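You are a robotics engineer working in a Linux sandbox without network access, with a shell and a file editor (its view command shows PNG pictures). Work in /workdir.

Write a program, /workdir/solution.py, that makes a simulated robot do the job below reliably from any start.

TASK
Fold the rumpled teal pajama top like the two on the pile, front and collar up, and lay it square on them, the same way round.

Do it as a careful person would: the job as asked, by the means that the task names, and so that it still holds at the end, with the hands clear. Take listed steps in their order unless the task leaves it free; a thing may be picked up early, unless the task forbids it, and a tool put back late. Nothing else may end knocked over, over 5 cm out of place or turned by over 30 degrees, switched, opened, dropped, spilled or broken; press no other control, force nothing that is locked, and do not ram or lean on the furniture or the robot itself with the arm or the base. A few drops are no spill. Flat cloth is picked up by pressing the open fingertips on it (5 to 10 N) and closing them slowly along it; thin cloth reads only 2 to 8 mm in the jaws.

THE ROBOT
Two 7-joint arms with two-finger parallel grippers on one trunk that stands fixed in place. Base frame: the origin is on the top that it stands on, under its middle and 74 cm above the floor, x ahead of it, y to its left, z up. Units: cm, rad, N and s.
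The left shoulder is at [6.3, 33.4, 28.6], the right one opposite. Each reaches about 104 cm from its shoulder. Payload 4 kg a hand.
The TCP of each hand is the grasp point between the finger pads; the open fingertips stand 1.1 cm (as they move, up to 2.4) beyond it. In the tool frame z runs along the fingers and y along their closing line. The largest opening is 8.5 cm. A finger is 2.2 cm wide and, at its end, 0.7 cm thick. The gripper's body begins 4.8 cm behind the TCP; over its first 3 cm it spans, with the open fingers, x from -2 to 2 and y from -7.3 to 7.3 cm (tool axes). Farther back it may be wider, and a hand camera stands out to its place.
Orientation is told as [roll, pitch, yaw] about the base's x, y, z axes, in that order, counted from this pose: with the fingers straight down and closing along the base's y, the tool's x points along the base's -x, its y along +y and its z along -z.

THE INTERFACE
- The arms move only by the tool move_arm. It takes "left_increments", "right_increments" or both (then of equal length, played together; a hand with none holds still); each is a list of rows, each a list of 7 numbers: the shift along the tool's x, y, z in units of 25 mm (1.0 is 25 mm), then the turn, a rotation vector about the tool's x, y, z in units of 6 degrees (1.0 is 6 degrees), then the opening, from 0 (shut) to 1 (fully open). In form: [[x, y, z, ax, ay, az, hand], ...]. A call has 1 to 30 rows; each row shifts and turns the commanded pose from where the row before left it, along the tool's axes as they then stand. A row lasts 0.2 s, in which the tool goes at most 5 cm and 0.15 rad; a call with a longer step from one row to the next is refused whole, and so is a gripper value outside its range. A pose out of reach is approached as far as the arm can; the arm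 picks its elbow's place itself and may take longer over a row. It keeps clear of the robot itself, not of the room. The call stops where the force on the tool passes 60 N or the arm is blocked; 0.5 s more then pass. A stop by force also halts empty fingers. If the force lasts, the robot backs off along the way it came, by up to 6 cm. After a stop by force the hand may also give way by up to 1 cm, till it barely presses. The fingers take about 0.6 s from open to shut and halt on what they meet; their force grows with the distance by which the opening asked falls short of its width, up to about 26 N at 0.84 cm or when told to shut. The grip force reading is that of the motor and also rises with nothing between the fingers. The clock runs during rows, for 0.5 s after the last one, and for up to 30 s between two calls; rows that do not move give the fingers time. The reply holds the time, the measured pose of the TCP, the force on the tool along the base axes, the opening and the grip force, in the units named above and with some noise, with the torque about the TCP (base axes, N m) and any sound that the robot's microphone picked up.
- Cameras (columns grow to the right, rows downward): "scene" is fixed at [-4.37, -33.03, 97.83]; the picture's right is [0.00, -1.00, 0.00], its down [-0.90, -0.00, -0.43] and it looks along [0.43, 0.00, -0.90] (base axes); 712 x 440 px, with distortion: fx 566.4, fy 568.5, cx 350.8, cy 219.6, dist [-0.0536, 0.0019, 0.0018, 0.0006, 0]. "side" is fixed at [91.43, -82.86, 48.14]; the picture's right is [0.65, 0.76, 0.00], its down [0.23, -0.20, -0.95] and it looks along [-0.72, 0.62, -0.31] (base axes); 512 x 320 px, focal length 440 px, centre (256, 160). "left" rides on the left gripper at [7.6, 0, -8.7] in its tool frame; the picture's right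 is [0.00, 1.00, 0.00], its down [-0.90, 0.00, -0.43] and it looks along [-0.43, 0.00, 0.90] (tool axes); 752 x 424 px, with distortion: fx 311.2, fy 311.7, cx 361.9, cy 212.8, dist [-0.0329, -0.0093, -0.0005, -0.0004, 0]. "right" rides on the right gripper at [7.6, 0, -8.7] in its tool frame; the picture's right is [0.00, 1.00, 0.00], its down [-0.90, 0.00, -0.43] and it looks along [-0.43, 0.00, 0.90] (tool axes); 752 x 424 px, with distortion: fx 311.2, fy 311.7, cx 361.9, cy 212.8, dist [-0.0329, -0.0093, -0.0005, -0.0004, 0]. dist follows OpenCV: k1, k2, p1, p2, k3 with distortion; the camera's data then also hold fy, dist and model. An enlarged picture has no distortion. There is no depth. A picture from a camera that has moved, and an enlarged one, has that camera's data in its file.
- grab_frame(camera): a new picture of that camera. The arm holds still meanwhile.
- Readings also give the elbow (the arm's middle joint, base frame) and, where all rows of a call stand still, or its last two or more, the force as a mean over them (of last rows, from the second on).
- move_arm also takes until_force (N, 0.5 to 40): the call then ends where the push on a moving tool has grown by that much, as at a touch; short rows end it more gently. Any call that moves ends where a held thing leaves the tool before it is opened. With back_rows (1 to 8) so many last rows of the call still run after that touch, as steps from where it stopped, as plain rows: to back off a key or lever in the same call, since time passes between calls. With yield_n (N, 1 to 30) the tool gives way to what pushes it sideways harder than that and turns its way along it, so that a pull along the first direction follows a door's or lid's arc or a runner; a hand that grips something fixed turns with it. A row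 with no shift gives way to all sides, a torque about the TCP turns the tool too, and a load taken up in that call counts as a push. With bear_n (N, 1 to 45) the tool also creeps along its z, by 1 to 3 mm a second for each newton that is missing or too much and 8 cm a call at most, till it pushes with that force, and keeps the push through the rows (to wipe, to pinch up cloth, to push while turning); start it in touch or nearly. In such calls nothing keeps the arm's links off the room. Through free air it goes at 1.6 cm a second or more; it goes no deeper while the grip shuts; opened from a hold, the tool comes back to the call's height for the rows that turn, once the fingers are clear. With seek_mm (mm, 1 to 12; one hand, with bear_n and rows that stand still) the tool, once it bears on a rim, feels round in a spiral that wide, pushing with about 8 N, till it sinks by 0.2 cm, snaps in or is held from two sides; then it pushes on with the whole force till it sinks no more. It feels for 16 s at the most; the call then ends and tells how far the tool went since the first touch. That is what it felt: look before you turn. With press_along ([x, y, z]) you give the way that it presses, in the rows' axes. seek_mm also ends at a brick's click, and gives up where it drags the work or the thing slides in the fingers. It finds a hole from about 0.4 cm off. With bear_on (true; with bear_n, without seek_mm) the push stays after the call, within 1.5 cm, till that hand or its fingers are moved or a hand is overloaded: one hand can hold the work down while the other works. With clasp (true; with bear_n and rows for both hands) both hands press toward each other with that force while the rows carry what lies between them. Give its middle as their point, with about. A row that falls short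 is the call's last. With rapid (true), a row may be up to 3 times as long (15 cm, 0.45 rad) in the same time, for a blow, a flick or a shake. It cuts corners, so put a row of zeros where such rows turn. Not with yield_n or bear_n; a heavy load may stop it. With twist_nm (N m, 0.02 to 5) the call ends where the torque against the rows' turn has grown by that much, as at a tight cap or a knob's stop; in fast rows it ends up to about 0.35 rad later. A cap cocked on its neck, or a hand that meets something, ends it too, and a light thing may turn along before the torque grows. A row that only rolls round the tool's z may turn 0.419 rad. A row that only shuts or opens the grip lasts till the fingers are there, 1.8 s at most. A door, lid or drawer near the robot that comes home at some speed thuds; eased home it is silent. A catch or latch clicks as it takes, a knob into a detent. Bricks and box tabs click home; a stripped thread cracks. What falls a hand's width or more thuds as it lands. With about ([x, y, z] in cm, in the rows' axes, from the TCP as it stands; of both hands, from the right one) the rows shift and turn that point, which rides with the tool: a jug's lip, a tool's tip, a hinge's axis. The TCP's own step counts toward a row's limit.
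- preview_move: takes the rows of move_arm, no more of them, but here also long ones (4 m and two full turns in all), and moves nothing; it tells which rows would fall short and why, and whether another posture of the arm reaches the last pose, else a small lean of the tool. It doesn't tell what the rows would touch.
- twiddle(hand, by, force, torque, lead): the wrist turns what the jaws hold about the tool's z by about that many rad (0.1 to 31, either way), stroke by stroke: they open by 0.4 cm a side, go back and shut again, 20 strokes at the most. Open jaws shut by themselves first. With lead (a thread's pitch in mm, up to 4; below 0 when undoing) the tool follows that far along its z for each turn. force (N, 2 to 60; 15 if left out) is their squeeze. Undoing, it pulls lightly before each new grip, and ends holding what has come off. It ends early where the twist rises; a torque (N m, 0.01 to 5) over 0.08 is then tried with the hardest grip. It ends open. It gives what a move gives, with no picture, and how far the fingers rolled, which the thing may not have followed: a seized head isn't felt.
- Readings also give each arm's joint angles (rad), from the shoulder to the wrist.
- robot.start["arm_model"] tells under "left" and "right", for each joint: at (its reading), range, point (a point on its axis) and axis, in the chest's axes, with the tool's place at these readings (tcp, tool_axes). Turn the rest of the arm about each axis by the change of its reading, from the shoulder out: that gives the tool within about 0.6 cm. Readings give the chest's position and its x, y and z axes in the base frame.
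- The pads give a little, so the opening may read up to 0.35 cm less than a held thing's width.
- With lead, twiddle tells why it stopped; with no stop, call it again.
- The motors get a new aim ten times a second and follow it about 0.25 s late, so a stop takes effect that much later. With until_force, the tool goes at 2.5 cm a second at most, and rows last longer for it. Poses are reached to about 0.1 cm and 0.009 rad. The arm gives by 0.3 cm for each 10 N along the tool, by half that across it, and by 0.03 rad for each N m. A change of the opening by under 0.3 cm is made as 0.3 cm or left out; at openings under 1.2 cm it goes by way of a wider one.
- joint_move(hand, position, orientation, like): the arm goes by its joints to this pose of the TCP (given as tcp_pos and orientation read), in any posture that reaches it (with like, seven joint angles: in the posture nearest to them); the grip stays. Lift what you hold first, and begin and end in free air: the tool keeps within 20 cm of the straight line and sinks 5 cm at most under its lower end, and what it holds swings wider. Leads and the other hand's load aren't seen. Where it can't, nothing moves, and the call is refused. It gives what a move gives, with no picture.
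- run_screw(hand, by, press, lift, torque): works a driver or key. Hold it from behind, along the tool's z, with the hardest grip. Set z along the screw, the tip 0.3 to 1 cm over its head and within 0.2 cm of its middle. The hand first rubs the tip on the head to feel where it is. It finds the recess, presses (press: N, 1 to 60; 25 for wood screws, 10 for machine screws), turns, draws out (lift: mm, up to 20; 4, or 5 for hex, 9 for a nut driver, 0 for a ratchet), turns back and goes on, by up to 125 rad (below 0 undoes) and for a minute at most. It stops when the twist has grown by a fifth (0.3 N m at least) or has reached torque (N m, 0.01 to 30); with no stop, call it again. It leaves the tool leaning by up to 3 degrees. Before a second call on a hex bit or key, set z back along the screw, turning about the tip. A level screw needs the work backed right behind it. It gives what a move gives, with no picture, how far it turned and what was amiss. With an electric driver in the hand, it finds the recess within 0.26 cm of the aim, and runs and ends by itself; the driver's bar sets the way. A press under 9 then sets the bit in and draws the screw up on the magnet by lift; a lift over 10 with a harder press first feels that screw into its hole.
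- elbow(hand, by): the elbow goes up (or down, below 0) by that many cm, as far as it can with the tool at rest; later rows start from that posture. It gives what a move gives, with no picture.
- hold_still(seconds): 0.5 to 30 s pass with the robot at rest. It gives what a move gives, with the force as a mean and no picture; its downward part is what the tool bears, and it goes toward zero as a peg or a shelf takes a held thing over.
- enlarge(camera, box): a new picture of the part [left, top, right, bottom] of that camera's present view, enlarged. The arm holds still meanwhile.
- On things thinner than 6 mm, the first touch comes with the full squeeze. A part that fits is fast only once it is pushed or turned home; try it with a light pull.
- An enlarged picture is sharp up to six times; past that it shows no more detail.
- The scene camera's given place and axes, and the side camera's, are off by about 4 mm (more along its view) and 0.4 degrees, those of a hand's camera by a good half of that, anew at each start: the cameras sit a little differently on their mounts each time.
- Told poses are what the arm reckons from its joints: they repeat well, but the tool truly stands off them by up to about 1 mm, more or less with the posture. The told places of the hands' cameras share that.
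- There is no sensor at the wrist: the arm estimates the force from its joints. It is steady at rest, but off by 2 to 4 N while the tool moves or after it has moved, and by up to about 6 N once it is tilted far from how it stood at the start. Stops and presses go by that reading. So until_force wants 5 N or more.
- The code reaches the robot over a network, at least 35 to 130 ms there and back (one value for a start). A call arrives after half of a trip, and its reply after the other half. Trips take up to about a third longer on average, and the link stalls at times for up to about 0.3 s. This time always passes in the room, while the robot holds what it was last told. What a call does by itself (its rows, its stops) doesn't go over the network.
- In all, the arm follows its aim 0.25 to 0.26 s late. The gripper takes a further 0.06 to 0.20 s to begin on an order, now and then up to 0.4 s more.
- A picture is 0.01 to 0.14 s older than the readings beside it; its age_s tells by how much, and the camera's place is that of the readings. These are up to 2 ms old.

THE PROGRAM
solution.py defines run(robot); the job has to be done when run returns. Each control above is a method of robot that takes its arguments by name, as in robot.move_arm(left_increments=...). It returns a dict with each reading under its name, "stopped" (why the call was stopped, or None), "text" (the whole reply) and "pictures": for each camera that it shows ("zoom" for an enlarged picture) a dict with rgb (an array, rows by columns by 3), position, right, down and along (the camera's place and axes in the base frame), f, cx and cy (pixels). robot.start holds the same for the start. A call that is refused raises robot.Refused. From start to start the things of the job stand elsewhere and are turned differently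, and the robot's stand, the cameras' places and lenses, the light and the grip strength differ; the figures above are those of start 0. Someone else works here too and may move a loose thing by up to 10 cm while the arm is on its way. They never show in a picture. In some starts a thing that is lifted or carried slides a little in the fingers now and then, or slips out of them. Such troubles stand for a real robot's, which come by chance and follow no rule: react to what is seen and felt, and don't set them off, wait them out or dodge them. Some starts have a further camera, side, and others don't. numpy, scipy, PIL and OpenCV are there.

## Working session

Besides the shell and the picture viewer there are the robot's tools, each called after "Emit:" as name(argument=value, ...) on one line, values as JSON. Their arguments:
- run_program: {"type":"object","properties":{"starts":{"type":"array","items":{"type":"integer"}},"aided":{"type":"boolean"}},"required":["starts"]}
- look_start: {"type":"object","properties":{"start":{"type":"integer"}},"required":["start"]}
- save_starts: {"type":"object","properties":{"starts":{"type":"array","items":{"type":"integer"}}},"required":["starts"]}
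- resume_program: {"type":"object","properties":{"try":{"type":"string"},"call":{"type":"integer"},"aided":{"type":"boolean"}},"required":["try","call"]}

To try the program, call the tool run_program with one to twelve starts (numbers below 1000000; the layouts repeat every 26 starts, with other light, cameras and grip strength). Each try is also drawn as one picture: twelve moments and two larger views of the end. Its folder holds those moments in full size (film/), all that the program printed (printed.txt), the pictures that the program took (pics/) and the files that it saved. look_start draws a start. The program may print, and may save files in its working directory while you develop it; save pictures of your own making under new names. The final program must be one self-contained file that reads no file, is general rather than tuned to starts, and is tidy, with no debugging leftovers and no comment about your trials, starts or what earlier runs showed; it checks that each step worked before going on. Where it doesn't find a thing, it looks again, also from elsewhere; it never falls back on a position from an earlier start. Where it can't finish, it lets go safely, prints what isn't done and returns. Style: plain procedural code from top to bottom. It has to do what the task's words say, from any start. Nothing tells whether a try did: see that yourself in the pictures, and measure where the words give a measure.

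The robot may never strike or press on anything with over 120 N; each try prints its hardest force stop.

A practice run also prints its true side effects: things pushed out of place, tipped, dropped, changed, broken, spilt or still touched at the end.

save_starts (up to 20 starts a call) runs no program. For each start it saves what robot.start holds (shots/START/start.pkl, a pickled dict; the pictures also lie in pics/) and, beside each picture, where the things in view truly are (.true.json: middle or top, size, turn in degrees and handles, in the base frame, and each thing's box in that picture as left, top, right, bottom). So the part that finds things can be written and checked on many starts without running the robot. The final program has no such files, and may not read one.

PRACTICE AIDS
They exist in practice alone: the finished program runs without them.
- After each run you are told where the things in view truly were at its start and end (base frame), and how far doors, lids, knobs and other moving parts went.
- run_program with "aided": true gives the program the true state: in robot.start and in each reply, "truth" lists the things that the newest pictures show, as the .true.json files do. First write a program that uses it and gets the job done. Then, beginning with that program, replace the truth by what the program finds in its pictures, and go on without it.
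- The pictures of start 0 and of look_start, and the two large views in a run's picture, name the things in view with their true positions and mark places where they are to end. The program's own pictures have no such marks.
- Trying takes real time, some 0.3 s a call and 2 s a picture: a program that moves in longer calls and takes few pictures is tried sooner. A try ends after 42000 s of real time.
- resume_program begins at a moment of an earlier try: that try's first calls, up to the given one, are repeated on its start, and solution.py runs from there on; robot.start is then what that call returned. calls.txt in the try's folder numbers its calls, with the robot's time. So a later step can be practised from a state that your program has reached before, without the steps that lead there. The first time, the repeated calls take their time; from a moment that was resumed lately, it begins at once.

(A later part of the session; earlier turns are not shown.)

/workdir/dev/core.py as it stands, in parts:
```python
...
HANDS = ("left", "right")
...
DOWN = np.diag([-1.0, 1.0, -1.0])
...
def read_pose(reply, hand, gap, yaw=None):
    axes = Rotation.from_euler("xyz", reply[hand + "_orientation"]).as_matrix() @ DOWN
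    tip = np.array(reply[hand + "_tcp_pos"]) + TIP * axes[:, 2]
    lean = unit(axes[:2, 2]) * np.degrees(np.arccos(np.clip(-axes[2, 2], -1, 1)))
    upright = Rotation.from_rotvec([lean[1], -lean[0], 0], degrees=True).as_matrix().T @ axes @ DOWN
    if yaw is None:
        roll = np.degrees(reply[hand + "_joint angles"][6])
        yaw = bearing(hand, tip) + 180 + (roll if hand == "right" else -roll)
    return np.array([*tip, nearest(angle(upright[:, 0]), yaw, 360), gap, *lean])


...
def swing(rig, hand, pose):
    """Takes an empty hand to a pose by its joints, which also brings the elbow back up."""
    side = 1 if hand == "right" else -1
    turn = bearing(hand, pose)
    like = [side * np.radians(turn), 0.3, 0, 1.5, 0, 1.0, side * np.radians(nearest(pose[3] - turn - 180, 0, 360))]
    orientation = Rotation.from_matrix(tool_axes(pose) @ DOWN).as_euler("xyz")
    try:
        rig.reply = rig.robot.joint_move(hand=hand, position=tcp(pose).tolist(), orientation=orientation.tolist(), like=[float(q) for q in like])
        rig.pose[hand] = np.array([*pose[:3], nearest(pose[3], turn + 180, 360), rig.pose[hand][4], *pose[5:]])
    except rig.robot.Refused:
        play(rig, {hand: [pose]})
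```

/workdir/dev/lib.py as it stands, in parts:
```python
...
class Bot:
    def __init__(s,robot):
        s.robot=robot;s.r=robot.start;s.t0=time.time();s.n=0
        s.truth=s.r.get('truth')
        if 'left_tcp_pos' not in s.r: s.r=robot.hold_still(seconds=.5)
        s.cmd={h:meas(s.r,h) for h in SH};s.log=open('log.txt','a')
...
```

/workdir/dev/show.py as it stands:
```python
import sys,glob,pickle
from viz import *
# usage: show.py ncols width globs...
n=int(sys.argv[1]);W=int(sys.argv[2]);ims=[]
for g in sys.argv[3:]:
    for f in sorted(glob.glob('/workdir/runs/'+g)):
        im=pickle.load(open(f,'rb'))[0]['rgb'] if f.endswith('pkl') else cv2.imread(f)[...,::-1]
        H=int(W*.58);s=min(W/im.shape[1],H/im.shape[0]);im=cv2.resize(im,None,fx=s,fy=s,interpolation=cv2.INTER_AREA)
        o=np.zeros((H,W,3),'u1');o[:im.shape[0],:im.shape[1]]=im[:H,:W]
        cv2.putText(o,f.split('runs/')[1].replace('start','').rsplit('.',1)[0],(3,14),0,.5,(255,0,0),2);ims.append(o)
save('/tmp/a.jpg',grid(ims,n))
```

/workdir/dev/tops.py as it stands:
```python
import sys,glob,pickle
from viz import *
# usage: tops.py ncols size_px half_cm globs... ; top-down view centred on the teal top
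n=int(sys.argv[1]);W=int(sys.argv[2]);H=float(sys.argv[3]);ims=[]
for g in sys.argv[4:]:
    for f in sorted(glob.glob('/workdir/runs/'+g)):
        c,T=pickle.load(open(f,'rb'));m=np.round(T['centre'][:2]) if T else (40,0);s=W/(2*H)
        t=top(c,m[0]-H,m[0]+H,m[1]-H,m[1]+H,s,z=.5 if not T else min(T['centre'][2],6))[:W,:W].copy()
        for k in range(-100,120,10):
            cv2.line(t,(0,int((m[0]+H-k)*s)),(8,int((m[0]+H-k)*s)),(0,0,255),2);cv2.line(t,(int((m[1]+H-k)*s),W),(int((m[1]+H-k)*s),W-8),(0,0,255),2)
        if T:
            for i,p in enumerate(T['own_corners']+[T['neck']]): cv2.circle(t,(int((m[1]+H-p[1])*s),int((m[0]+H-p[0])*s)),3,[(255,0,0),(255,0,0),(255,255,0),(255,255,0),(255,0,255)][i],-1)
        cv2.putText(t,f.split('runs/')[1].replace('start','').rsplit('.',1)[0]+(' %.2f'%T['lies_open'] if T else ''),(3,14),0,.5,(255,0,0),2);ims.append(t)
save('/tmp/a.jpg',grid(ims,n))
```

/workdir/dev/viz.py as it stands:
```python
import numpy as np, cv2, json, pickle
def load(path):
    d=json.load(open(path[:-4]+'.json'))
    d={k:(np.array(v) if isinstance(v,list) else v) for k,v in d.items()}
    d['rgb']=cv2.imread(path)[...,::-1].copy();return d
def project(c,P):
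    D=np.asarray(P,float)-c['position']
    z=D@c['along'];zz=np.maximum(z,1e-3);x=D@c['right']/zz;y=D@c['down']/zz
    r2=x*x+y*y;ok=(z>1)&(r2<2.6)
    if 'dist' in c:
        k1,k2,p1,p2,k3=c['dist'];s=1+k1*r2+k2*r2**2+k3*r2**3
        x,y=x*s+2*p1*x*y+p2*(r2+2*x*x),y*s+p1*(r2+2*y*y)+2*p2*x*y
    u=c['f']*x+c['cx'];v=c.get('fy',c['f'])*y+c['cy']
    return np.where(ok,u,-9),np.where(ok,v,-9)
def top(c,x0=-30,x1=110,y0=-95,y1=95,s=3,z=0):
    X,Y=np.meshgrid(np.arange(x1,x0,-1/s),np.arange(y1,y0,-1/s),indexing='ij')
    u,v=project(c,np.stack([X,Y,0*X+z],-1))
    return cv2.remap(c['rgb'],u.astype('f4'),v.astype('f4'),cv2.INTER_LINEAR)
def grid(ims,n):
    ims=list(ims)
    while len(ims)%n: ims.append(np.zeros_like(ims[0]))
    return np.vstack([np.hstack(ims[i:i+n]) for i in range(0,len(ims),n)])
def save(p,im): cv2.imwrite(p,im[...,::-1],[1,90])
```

View /tmp/b.jpg

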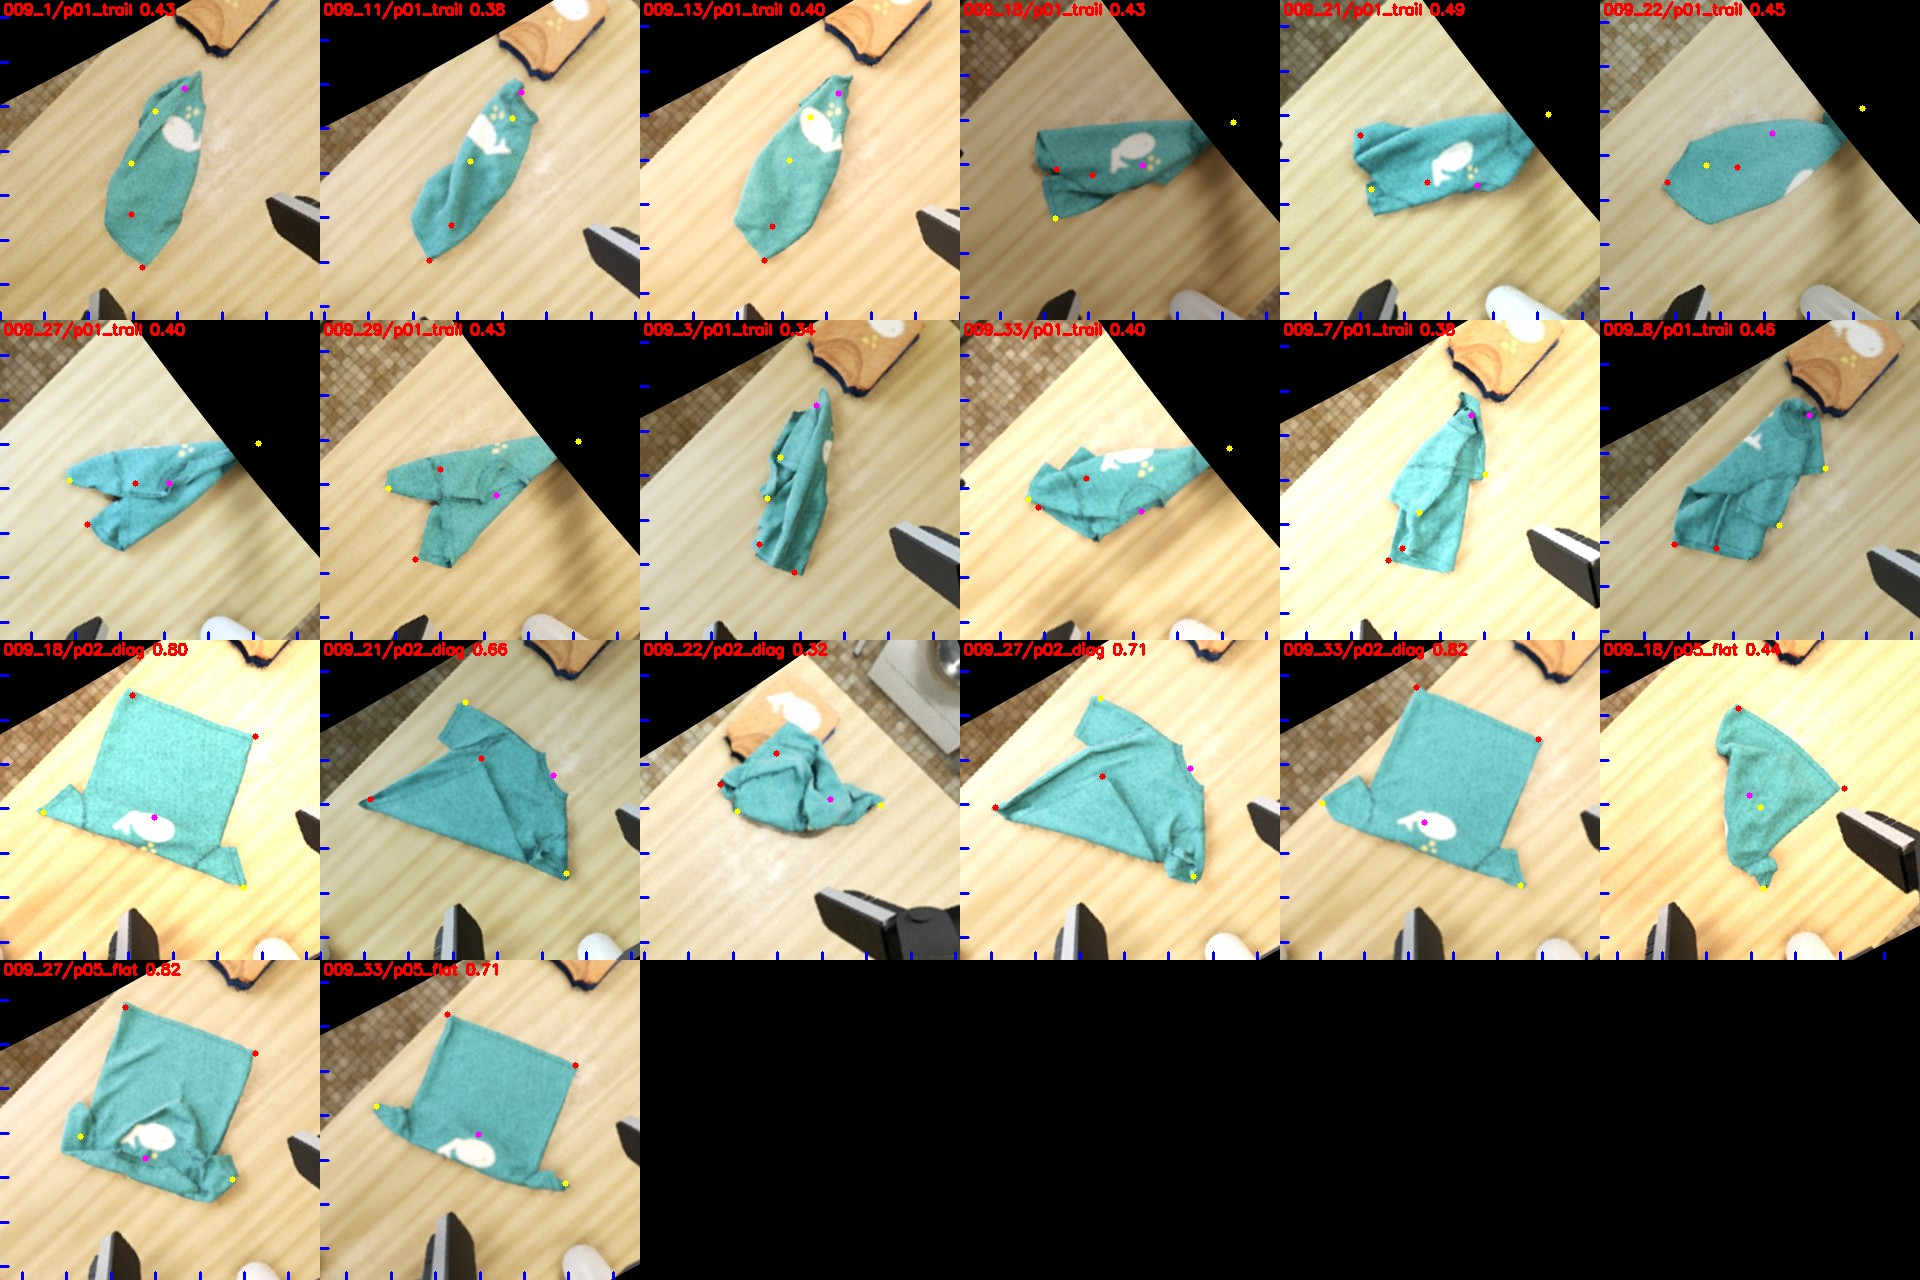

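View /tmp/a.jpg

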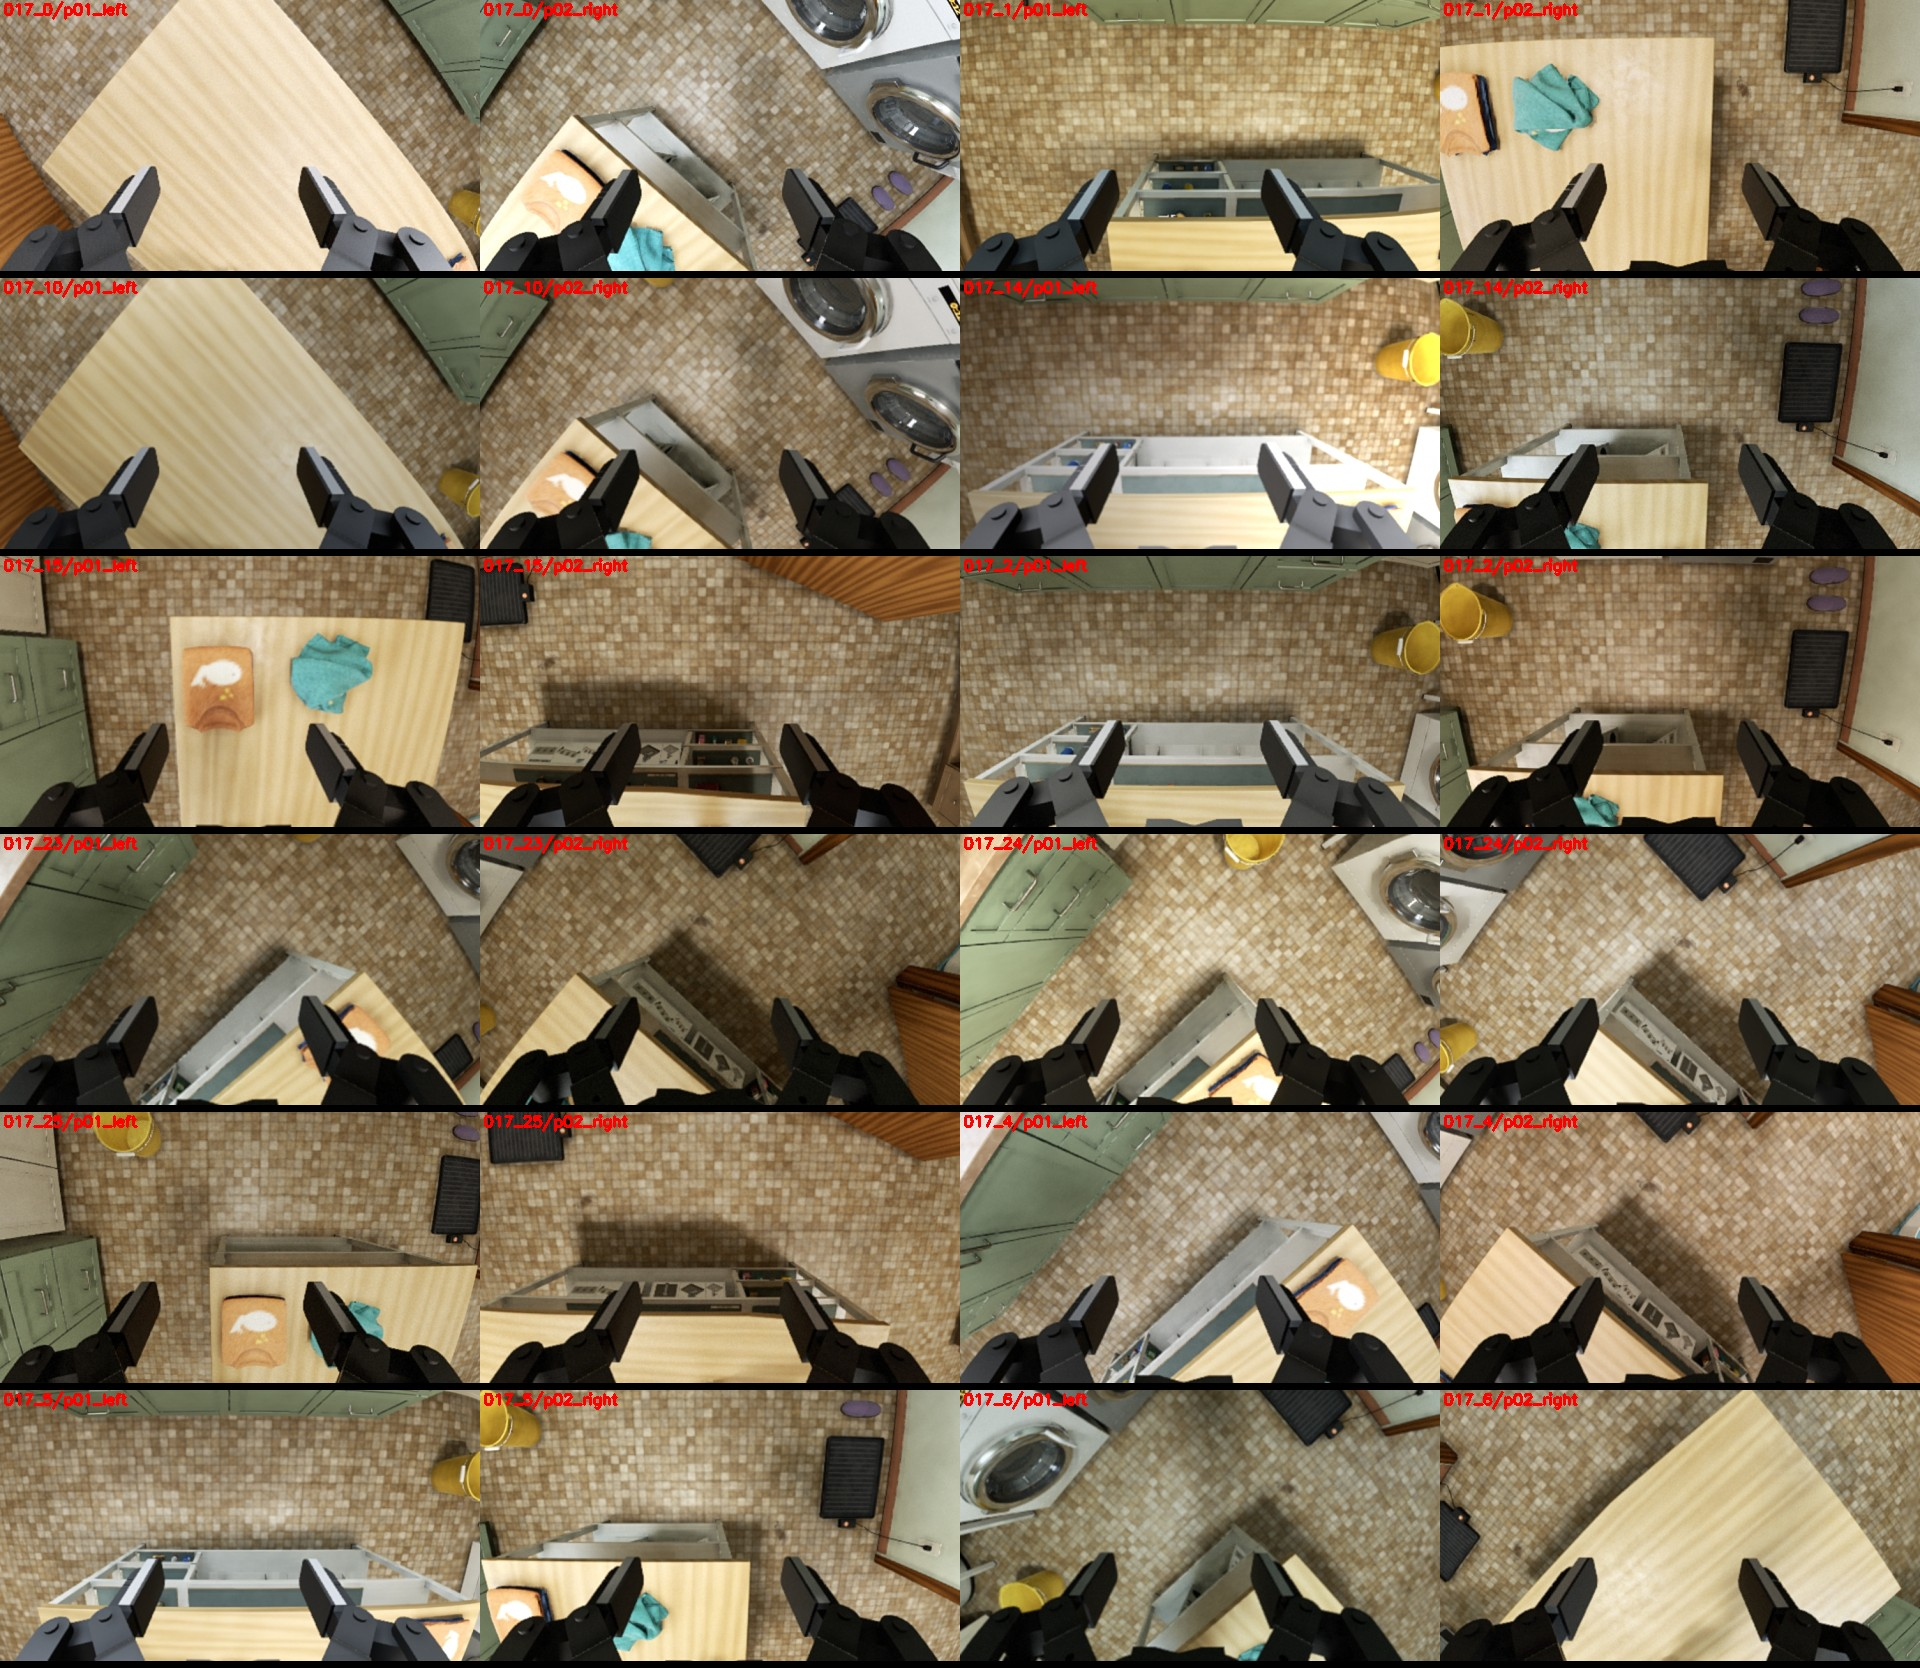

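```bash
cd /workdir/dev; cat > mosaic.py <<'E'
import glob,pickle,sys
from viz import *
ims=[]
for s in (0,10,1,2,14,5,4,23,24,15,25,6):
    acc=None
    for f in sorted(glob.glob(f'/workdir/runs/017_start{s}/p0*.pkl')):
        c,T=pickle.load(open(f,'rb'));c=dict(c);c['rgb']=c['rgb'].copy();c['rgb'][255:]=0
        t=top(c,-50,120,-100,100,2.3)
        if acc is None: acc=t*0
        m=(t.min(2)>8)&(acc.max(2)==0);acc[m]=t[m]
    st=pickle.load(open(f'/workdir/shots/{s}/start.pkl','rb'))
    t=top(st['pictures']['scene'],-50,120,-100,100,2.3);m=acc.max(2)==0;acc[m]=t[m]
    px=lambda p:(int((100-p[1])*2.3),int((120-p[0])*2.3))
    for p in ((6,33),(6,-33),(5,0)): cv2.circle(acc,px(p),12,(255,0,0),2)
    cv2.putText(acc,str(s),(5,25),0,.9,(0,0,255),2);ims.append(acc)
save('/tmp/a.jpg',grid(ims,4))
E
python mosaic.py
```

```text
(no output)
```

View /tmp/a.jpg

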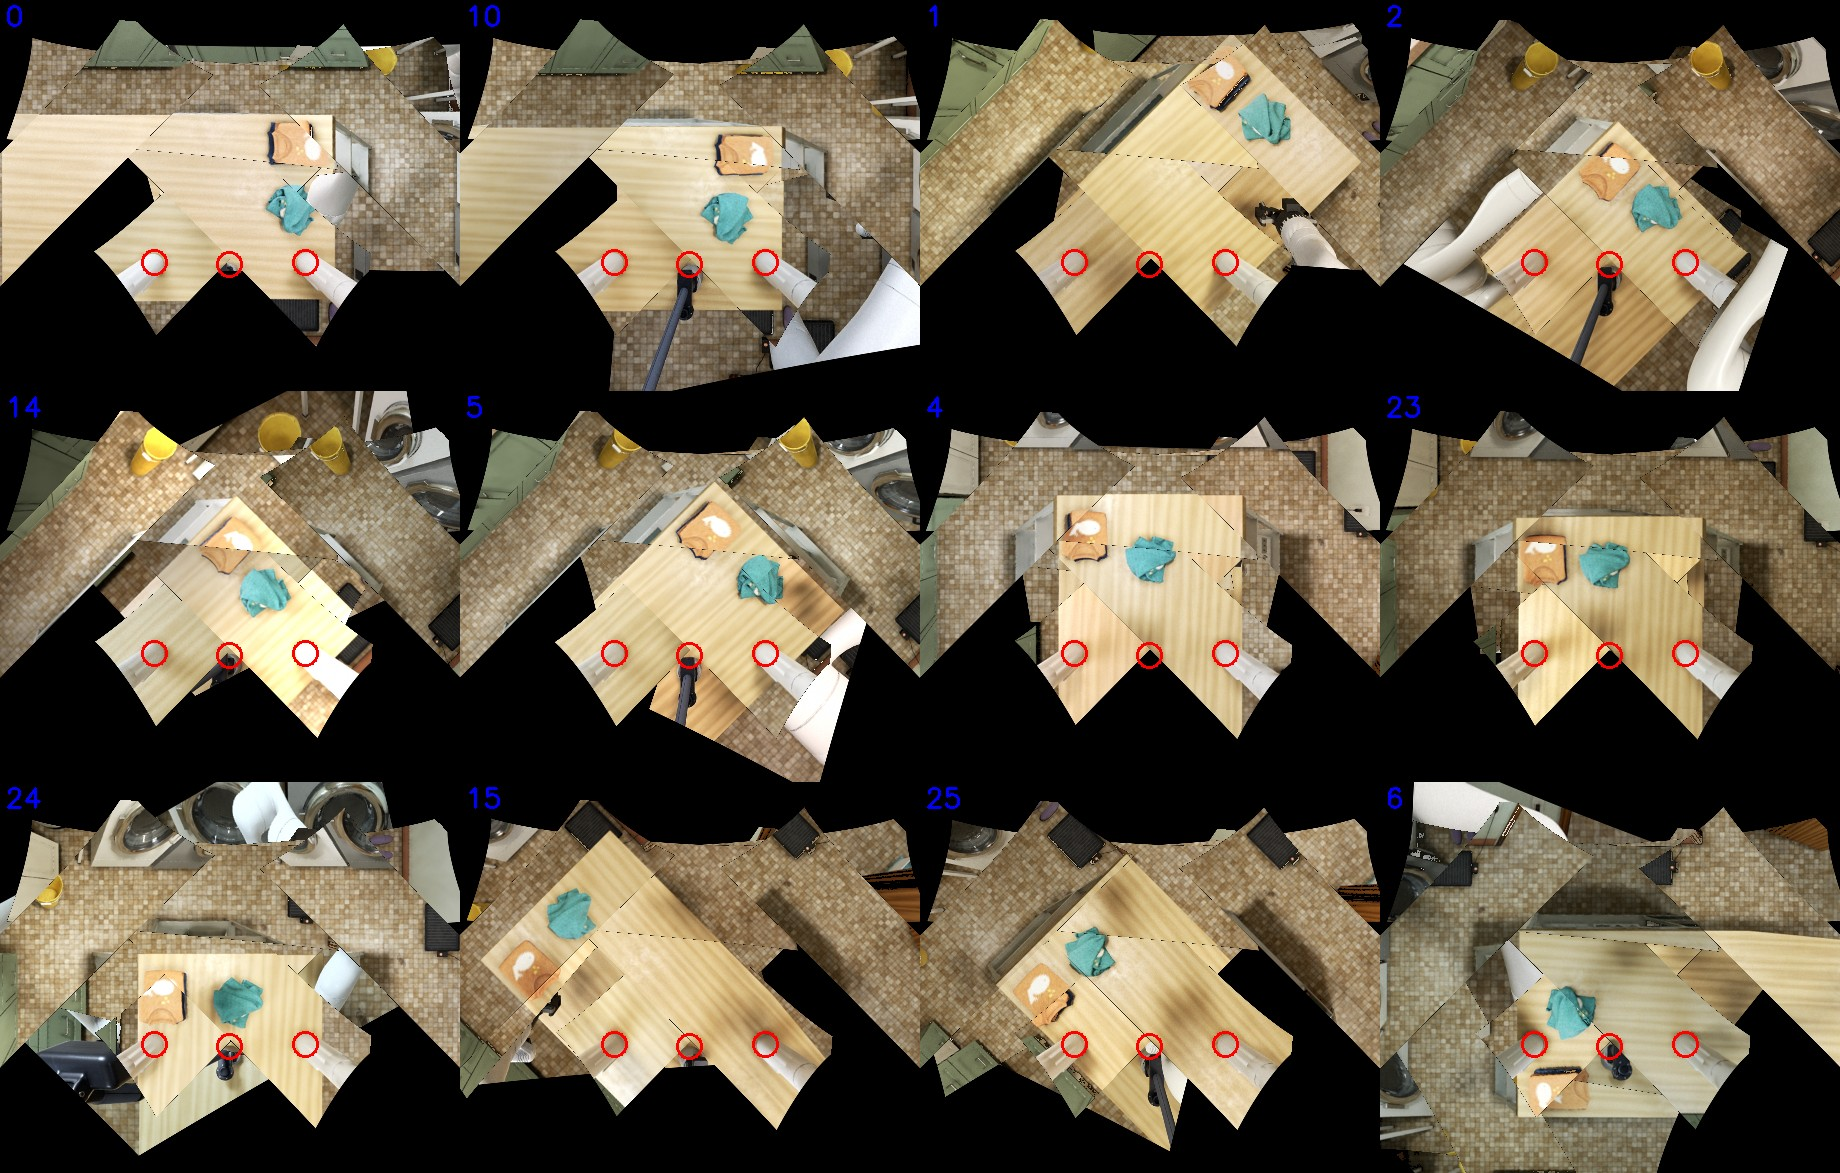

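```bash
cd /workdir/dev; python tops.py 4 450 30 '014_start18/p0[123]*' '015_start18/p0[27]*' '010_start18/p03*'; cp /tmp/a.jpg /tmp/b.jpg; python show.py 3 600 '015_start18/p0[3-7]*'; python - <<'E'
import pickle
s=pickle.load(open('/workdir/shots/0/start.pkl','rb'))
for h in ('left','right'):
    m=s['arm_model'][h]
    print(h,[j['range'] for j in m['joints']] if 'joints' in m else m)
import pickle,glob
for f in sorted(glob.glob('/workdir/runs/015_start18/p0[27]*')): print(pickle.load(open(f,'rb'))[1])
E
cut -c1-200 ../runs/015_start18/log.txt | head -60
```

```text
left {'at': [0.61575, 0.55257, -0.20874, 0.94265, 0.10961, 1.6551, 2.35707], 'range': [[-3.05433, 3.05433], [-2.19911, 2.19911], [-3.05433, 3.05433], [0.03491, 2.53073], [-3.05433, 3.05433], [-2.04204, 2.04204], [-3.05433, 3.05433]], 'point': [[6.0, 33.0, -12.83], [6.31, 33.44, 0.0], [15.69, 27.58, 17.91], [24.26, 20.76, 35.89], [38.5, 5.64, 37.72], [45.95, -1.84, 38.61], [45.95, -1.85, 21.87]], 'axis': [[0.0, 0.0, -1.0], [0.5776, 0.8163, 0.0], [0.4285, -0.3032, 0.8512], [0.709, 0.6967, -0.1087], [0.705, -0.7042, 0.0846], [0.7067, 0.7075, 0.0002], [0.0004, -0.0002, -1.0]], 'slides': [False, False, False, False, False, False, False], 'tcp': [45.95, -1.85, 7.66], 'tool_axes': [[-1.0, 0.0003, -0.0004], [0.0003, 1.0, -0.0002], [0.0004, -0.0002, -1.0]]}
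right {'at': [-0.46129, 0.44366, 0.44052, 1.29434, -0.18553, 1.44007, -2.25427], 'range': [[-3.05433, 3.05433], [-2.19911, 2.19911], [-3.05433, 3.05433], [0.03491, 2.53073], [-3.05433, 3.05433], [-2.04204, 2.04204], [-3.05433, 3.05433]], 'point': [[6.0, -33.0, -12.83], [5.76, -33.48, 0.0], [13.56, -38.07, 19.0], [22.13, -41.69, 37.89], [35.66, -57.31, 35.12], [42.3, -65.45, 33.78], [42.35, -65.49, 17.03]], 'axis': [[0.0, 0.0, 1.0], [0.4451, 0.8955, 0.0], [-0.3844, 0.1911, -0.9032], [0.7475, 0.6385, -0.1831], [-0.6261, 0.7693, 0.127], [0.7756, 0.6312, -0.0002], [-0.002, 0.0028, 1.0]], 'slides': [False, False, False, False, False, False, False], 'tcp': [42.38, -65.53, 2.83], 'tool_axes': [[-1.0, 0.0003, -0.002], [0.0003, 1.0, -0.0028], [0.002, -0.0028, -1.0]]}
{'name': 'teal pajama top', 'centre': [32.0, -8.4, 1.5], 'corners': [[34.9, -20.7, 1.8], [44.0, -3.9, 1.8], [27.3, 3.4, 2.0], [17.8, -9.8, 0.8]], 'top_z': 4.2, 'own_corners': [[20.8, -5.7, 1.8], [26.6, -2.5, 1.2], [31.1, -11.0, 2.0], [34.2, -13.2, 1.1]], 'lies_open': 0.27, 'neck': [22.5, -2.2, 1.4]}
{'name': 'teal pajama top', 'centre': [83.4, -31.6, 5.5], 'corners': [[83.9, -44.2, 5.0], [96.2, -30.5, 5.8], [81.8, -19.5, 4.4], [68.8, -28.4, 3.8]], 'top_z': 8.9, 'own_corners': [[73.1, -25.4, 5.9], [78.9, -24.2, 5.3], [81.8, -33.8, 6.1], [84.1, -36.4, 5.0]], 'lies_open': 0.27, 'neck': [75.9, -23.9, 5.7]}
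#1 hold_still t=143.5 (+1.1, 0 rows) real 1s 
#2 pic p01 right [[20.5, -5.7, 2.4], [25.7, -2.4, 1.3], [47.6, -21.5, 1.9], [53.5, -17.6, 1.8]] neck [59.2, -22.9, 0.2] open 0.51 top 3.9
pinch {'left': array([-11.52536394, -21.05150793]), 'right': array([1.44067049, 2.63143849])} 2.1590973513997795
#3 move_arm t=147.5 (+4.0, 14 rows) real 3s 
     l [61.66, -15.98, 16.83] [-11.  11.  61.] F [-0.3, -0.6, 0.9] gap 3.4 0.0 q [ 0.4  1.2 -1.   0.6  0.8  1.4  1.1]
     r [55.1, -28.9, 16.45] [  -7.   13. -120.] F [1.6, -0.8, -0.2] gap 3.56 0.1 q [-0.2  0.6 -0.2  1.6 -0.2  1.   1.2]
#4 move_arm t=149.3 (+1.8, 6 rows) real 11s 
     l [62.32, -15.69, 2.77] [-0. 24. 62.] F [1.3, -1.1, 2.1] gap 3.44 0.2 q [ 0.5  1.5 -1.1  0.3  0.7  1.5  1.4]
     r [54.98, -28.42, 2.62] [  -0.    3. -119.] F [0.6, -1.4, 2.3] gap 3.56 0.3 q [ 0.   0.8 -0.1  1.7  0.   0.6  1. ]
#5 move_arm t=150.4 (+1.1, 2 rows) real 16s 
     l [60.73, -14.81, 2.81] [ 0. 24. 62.] F [1.9, -1.1, 1.6] gap 0.15 40.6 q [ 0.4  1.4 -1.1  0.5  0.7  1.3  1.3]
     r [53.6, -27.59, 2.77] [  -0.    3. -119.] F [3.3, -2.3, 3.8] gap 0.2 40.6 q [ 0.   0.8 -0.1  1.8  0.   0.6  1. ]
#6 move_arm t=155.6 (+5.2, 23 rows) real 56s 
     l [23.69, 5.15, 15.94] [ 0. 20. 61.] F [0.5, -0.1, 1.2] gap 2.48 0.0 q [-0.3  0.7 -1.4  2.2  0.7  0.7  0.5]
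     r [16.56, -7.42, 16.23] [   0.    5. -119.] F [1.7, -1.0, -1.6] gap 2.48 0.0 q [ 0.9  0.1 -0.3  2.3  0.1  0.6 -0.2]
#7 joint_move t=159.4 (+3.8, 0 rows) real 3s 
     l [32.32, 55.06, 30.93] [   0.   26. -140.] F [1.1, -1.0, -0.4] gap 2.48 0.0 q [-1.  -0.2 -0.2  2.1 -0.1  0.8  0.1]
#8 joint_move t=161.9 (+2.5, 0 rows) real 2s 
     r [29.25, -17.33, 43.93] [  -0.   25. -146.] F [1.3, 0.4, -2.0] gap 2.48 0.0 q [ 0.6 -0.4 -0.   1.8 -0.   1.3  0. ]
#9 move_arm t=163.3 (+1.4, 1 rows) real 1s 
     r [29.27, -17.32, 43.89] [  -0.   25. -146.] F [1.1, -0.6, -2.5] gap 8.53 0.0 q [ 0.6 -0.4 -0.   1.8 -0.   1.3  0. ]
#10 pic p02 right [[20.8, -5.7, 1.8], [26.6, -2.5, 1.2], [31.1, -11.0, 2.0], [34.2, -13.2, 1.1]] neck [22.5, -2.2, 1.4] open 0.27 top 4.2
#11 joint_move t=169.9 (+6.6, 0 rows) real 5s 
     l [64.04, 7.0, 27.83] [  1.  69. 112.] F [2.7, -1.2, 2.0] gap 2.48 0.1 q [-0.6  0.9 -0.9  1.7 -1.1  0.5  2.1]
pinch {'right': array([-0., -0.])} 0.0
#12 move_arm t=171.8 (+1.9, 6 rows) real 2s 
     r [40.48, -12.05, 16.35] [   0.   -0. -119.] F [0.8, -1.2, -1.2] gap 4.05 0.0 q [ 0.5  0.4 -0.   1.9  0.   0.9  0.5]
#13 move_arm t=173.4 (+1.6, 5 rows) real 8s 
     r [40.51, -12.05, 2.75] [   0.    0. -119.] F [-0.5, -1.5, 6.8] gap 4.07 0.7 q [ 0.5  0.7 -0.   2.   0.   0.5  0.5]
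#14 move_arm t=174.3 (+0.9, 2 rows) real 11s 
     r [38.96, -11.08, 2.83] [   0.    0. -119.] F [2.0, -2.1, 6.4] gap 0.32 40.7 q [ 0.6  0.7 -0.   2.   0.   0.4  0.5]
#15 move_arm t=177.9 (+3.6, 15 rows) real 36s 
     r [75.43, -22.59, 11.5] [   4.    3. -120.] F [-0.2, -1.8, -0.5] gap 0.32 41.0 q [ 0.1  1.1 -0.   0.7  0.   1.3  0.9]
#16 pic p03 side [[59.9, -16.9, 1.9], [66.1, -14.0, 1.1], [68.9, -22.5, 2.9], [71.6, -24.5, 4.5]] neck [62.0, -13.8, 0.9] open 0.23 top 10.5
#17 pic p04 left [[59.9, -16.9, 1.9], [66.1, -14.0, 1.1], [68.9, -22.5, 2.9], [71.6, -24.5, 4.5]] neck [62.0, -13.8, 0.9] open 0.23 top 10.4
#18 move_arm t=179.4 (+1.5, 4 rows) real 16s 
     r [83.63, -30.9, 9.54] [  12.    9. -127.] F [0.2, -1.3, 0.1] gap 0.32 40.5 q [ 0.   1.2 -0.   0.6  0.   1.1  0.9]
#19 pic p05 side [[67.4, -21.1, 1.5], [73.8, -19.6, 1.3], [75.6, -28.2, 6.2], [78.1, -30.9, 5.5]] neck [70.4, -19.3, 0.7] open 0.25 top 9.2
#20 pic p06 left [[67.4, -21.1, 1.5], [73.8, -19.6, 1.3], [75.6, -28.2, 6.2], [78.1, -30.9, 5.5]] neck [70.4, -19.3, 0.7] open 0.25 top 9.2
#21 move_arm t=182.4 (+3.0, 10 rows) real 30s 
     r [92.15, -39.9, 19.59] [  28.   22. -125.] F [0.3, -1.6, -1.4] gap 2.52 0.0 q [-0.1  1.1 -0.1  0.6  0.   0.9  1. ]
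#22 joint_move t=189.0 (+6.6, 0 rows) real 5s 
     l [32.31, 55.06, 30.94] [   0.   26. -140.] F [2.1, -2.7, 0.5] gap 2.48 0.1 q [-1.  -0.2 -0.2  2.1 -0.1  0.8  0.1]
#23 joint_move t=192.2 (+3.2, 0 rows) real 3s 
     r [71.34, -30.42, 30.92] [  -0.   26. -178.] F [1.5, -0.6, -2.0] gap 2.52 0.0 q [ 0.2  0.5  0.2  1.2 -0.2  0.9  0.1]
#24 move_arm t=193.4 (+1.2, 1 rows) real 1s 
     r [71.35, -30.44, 30.9] [   0.   26. -178.] F [1.7, -0.5, -1.9] gap 8.48 0.0 q [ 0.2  0.5  0.2  1.2 -0.2  0.9  0.1]
#25 pic p07 right [[73.1, -25.4, 5.9], [78.9, -24.2, 5.3], [81.8, -33.8, 6.1], [84.1, -36.4, 5.0]] neck [75.9, -23.9, 5.7] open 0.27 top 8.9
```

View /tmp/b.jpg

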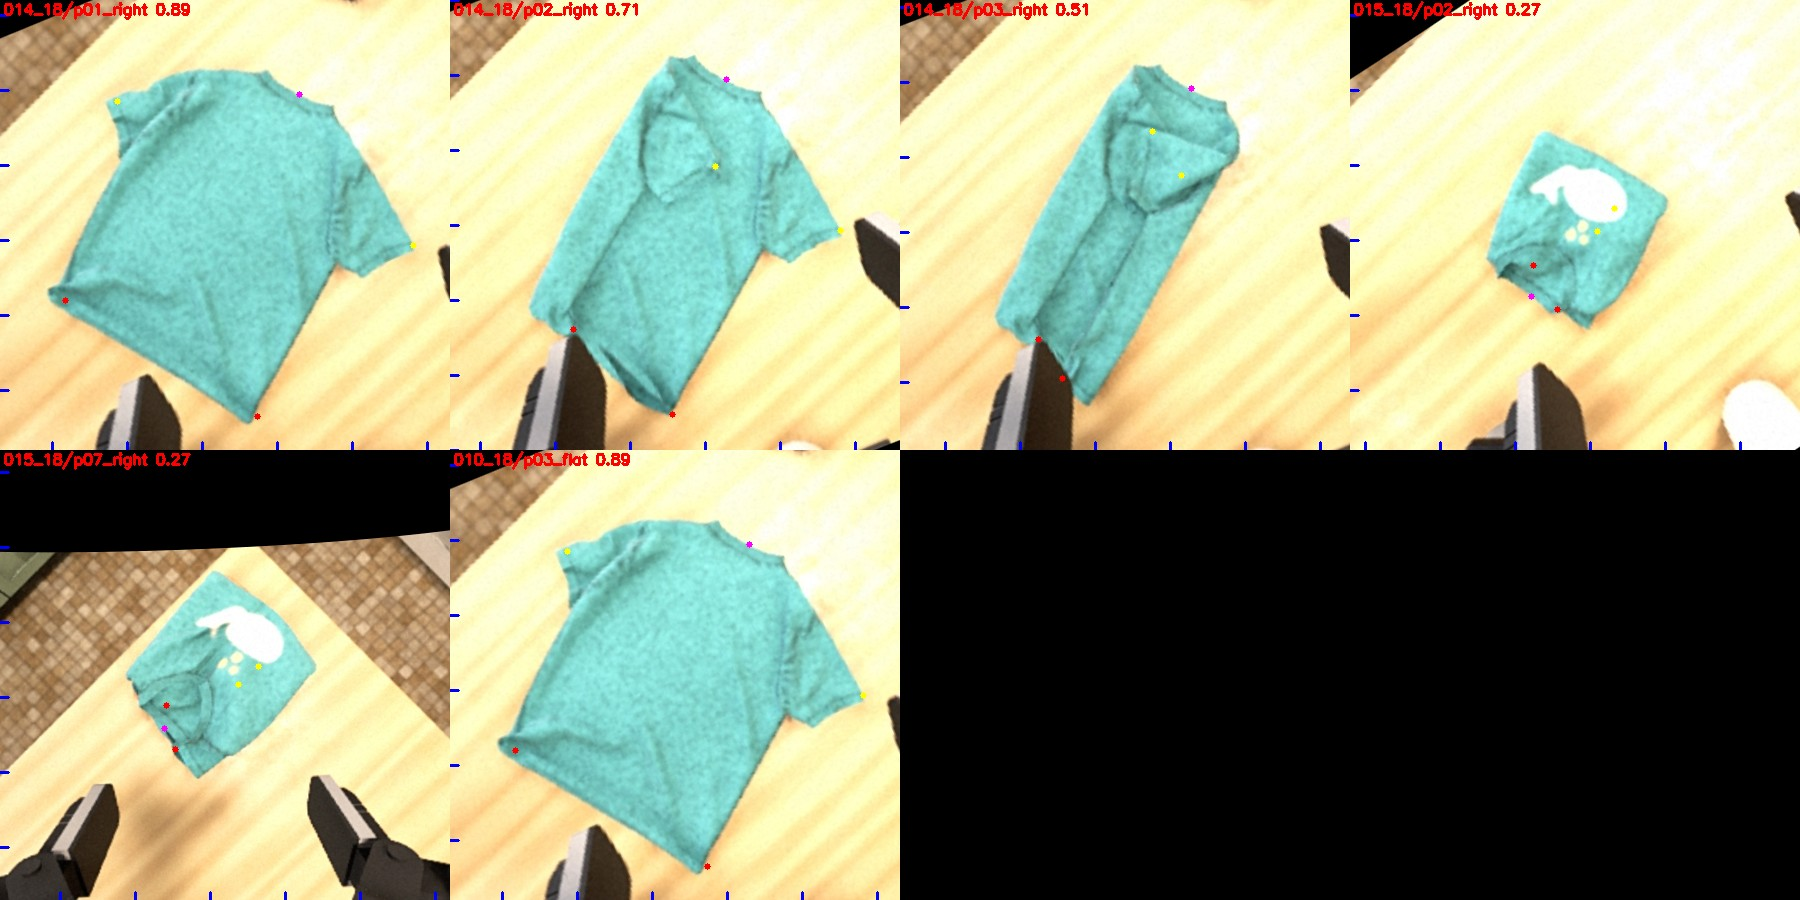

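View /tmp/a.jpg

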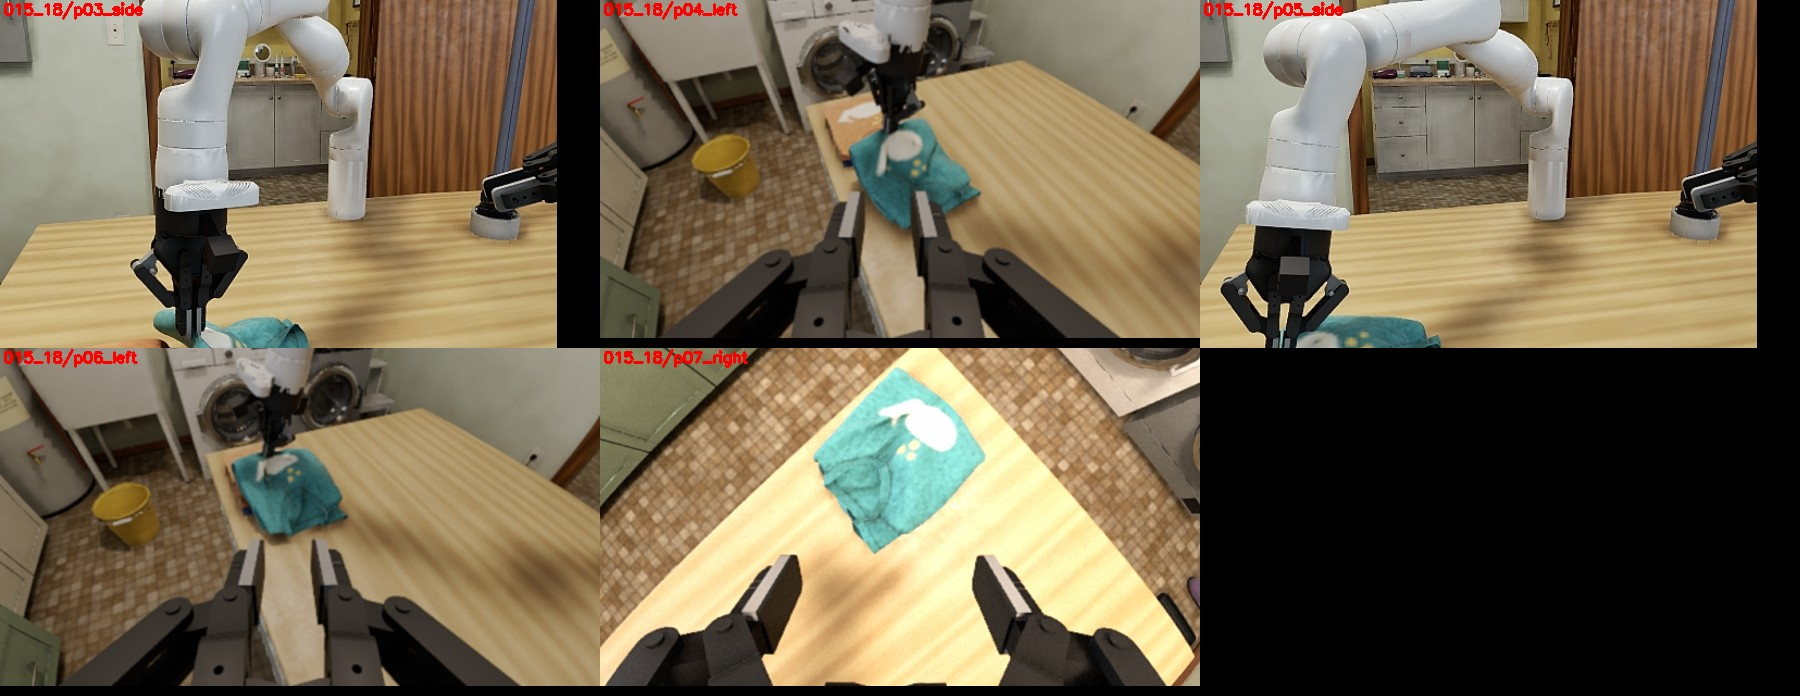

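```bash
cd /workdir/dev; cat > t2.py <<'E'
import pickle,numpy as np
from core import *
from viz import *
np.set_printoptions(suppress=True,linewidth=200,precision=2)
acc=[]
for s in range(32):
    st=pickle.load(open(f'/workdir/shots/{s}/start.pkl','rb'))
    for h in HANDS:
        c=st['pictures'][h];R=Rotation.from_euler('xyz',st[h+'_orientation']).as_matrix()@DOWN
        if h=='left' and s%3==0: print(s,R.T@(np.array(c['position'])-st[h+'_tcp_pos']),R.T@c['along'],c['f'],c['cx'],c['cy'],c['rgb'].shape,c.get('dist'),st['left_tcp_pos'],st['right_tcp_pos'])
        x,y=np.meshgrid(np.linspace(-1.2,1.2,481),np.linspace(-.7,.7,281))
        P=np.array(c['position'])+10*(np.array(c['along'])+x[...,None]*c['right']+y[...,None]*c['down'])
        u,v=project(c,P);im=cv2.remap(c['rgb'],u.astype('f4'),v.astype('f4'),1);acc.append(im)
print(c.keys())
a=np.array(acc);m=a.mean(0).astype('u1');d=(a.max(-1)<45).mean(0)
im=np.vstack([m,np.repeat((np.clip(d*2,0,1)*255).astype('u1')[...,None],3,2)]);im=cv2.resize(im,None,fx=2,fy=2)
for k in np.arange(-1.2,1.2,.1): cv2.line(im,(int((k+1.2)*400),0),(int((k+1.2)*400),1124),(255,0,0) if abs(k)>.01 else (0,0,255),1)
for k in np.arange(-.7,.7,.1):
    for o in (0,562): cv2.line(im,(0,int((k+.7)*400)+o),(962,int((k+.7)*400)+o),(255,0,0) if abs(k)>.01 else (0,0,255),1)
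save('/tmp/a.jpg',im)
E
python t2.py
```

```text
0 [ 7.65 -0.04 -8.69] [-0.43  0.    0.9 ] 311.2 361.9 212.8 (424, 752, 3) [-0.03 -0.01 -0.   -0.    0.  ] [45.96, -1.87, 36.24] [42.37, -65.54, 31.43]
3 [ 7.63 -0.01 -8.68] [-0.43  0.    0.9 ] 311.2 361.9 212.8 (424, 752, 3) [-0.03 -0.01 -0.   -0.    0.  ] [45.24, -8.46, 27.16] [35.53, -51.56, 33.7]
6 [ 7.61  0.   -8.72] [-0.43  0.    0.9 ] 311.2 361.9 212.8 (424, 752, 3) [-0.03 -0.01 -0.   -0.    0.  ] [39.66, 58.9, 32.06] [37.01, 6.73, 34.02]
9 [ 7.63 -0.03 -8.7 ] [-0.43 -0.    0.9 ] 311.2 361.9 212.8 (424, 752, 3) [-0.03 -0.01 -0.   -0.    0.  ] [36.94, -7.21, 32.99] [35.4, -51.21, 34.08]
12 [ 7.6  -0.03 -8.64] [-0.43 -0.    0.9 ] 311.2 361.9 212.8 (424, 752, 3) [-0.03 -0.01 -0.   -0.    0.  ] [43.52, 14.83, 35.39] [48.48, -24.58, 26.9]
15 [ 7.62 -0.04 -8.7 ] [-0.43 -0.    0.9 ] 311.2 361.9 212.8 (424, 752, 3) [-0.03 -0.01 -0.   -0.    0.  ] [41.92, 55.31, 29.45] [36.99, 6.92, 28.66]
18 [ 7.64  0.   -8.72] [-0.43  0.    0.9 ] 311.2 361.9 212.8 (424, 752, 3) [-0.03 -0.01 -0.   -0.    0.  ] [45.87, -2.95, 36.21] [38.53, -48.91, 33.67]
21 [ 7.67 -0.03 -8.71] [-0.43 -0.    0.9 ] 311.2 361.9 212.8 (424, 752, 3) [-0.03 -0.01 -0.   -0.    0.  ] [45.8, -3.99, 36.26] [38.87, -46.98, 32.44]
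24 [ 7.65 -0.01 -8.68] [-0.43 -0.    0.9 ] 311.2 361.9 212.8 (424, 752, 3) [-0.03 -0.01 -0.   -0.    0.  ] [43.3, 15.48, 28.99] [41.33, -20.22, 34.73]
27 [ 7.66 -0.04 -8.71] [-0.43 -0.    0.9 ] 311.2 361.9 212.8 (424, 752, 3) [-0.03 -0.01 -0.   -0.    0.  ] [46.0, -1.5, 36.24] [44.74, -47.09, 32.17]
30 [ 7.62 -0.   -8.69] [-0.43  0.    0.9 ] 311.2 361.9 212.8 (424, 752, 3) [-0.03 -0.01 -0.   -0.    0.  ] [48.95, 23.61, 30.62] [49.98, -21.5, 27.0]
dict_keys(['position', 'right', 'down', 'along', 'f', 'cx', 'cy', 'fy', 'dist', 'model', 'age_s', 'rgb'])
```

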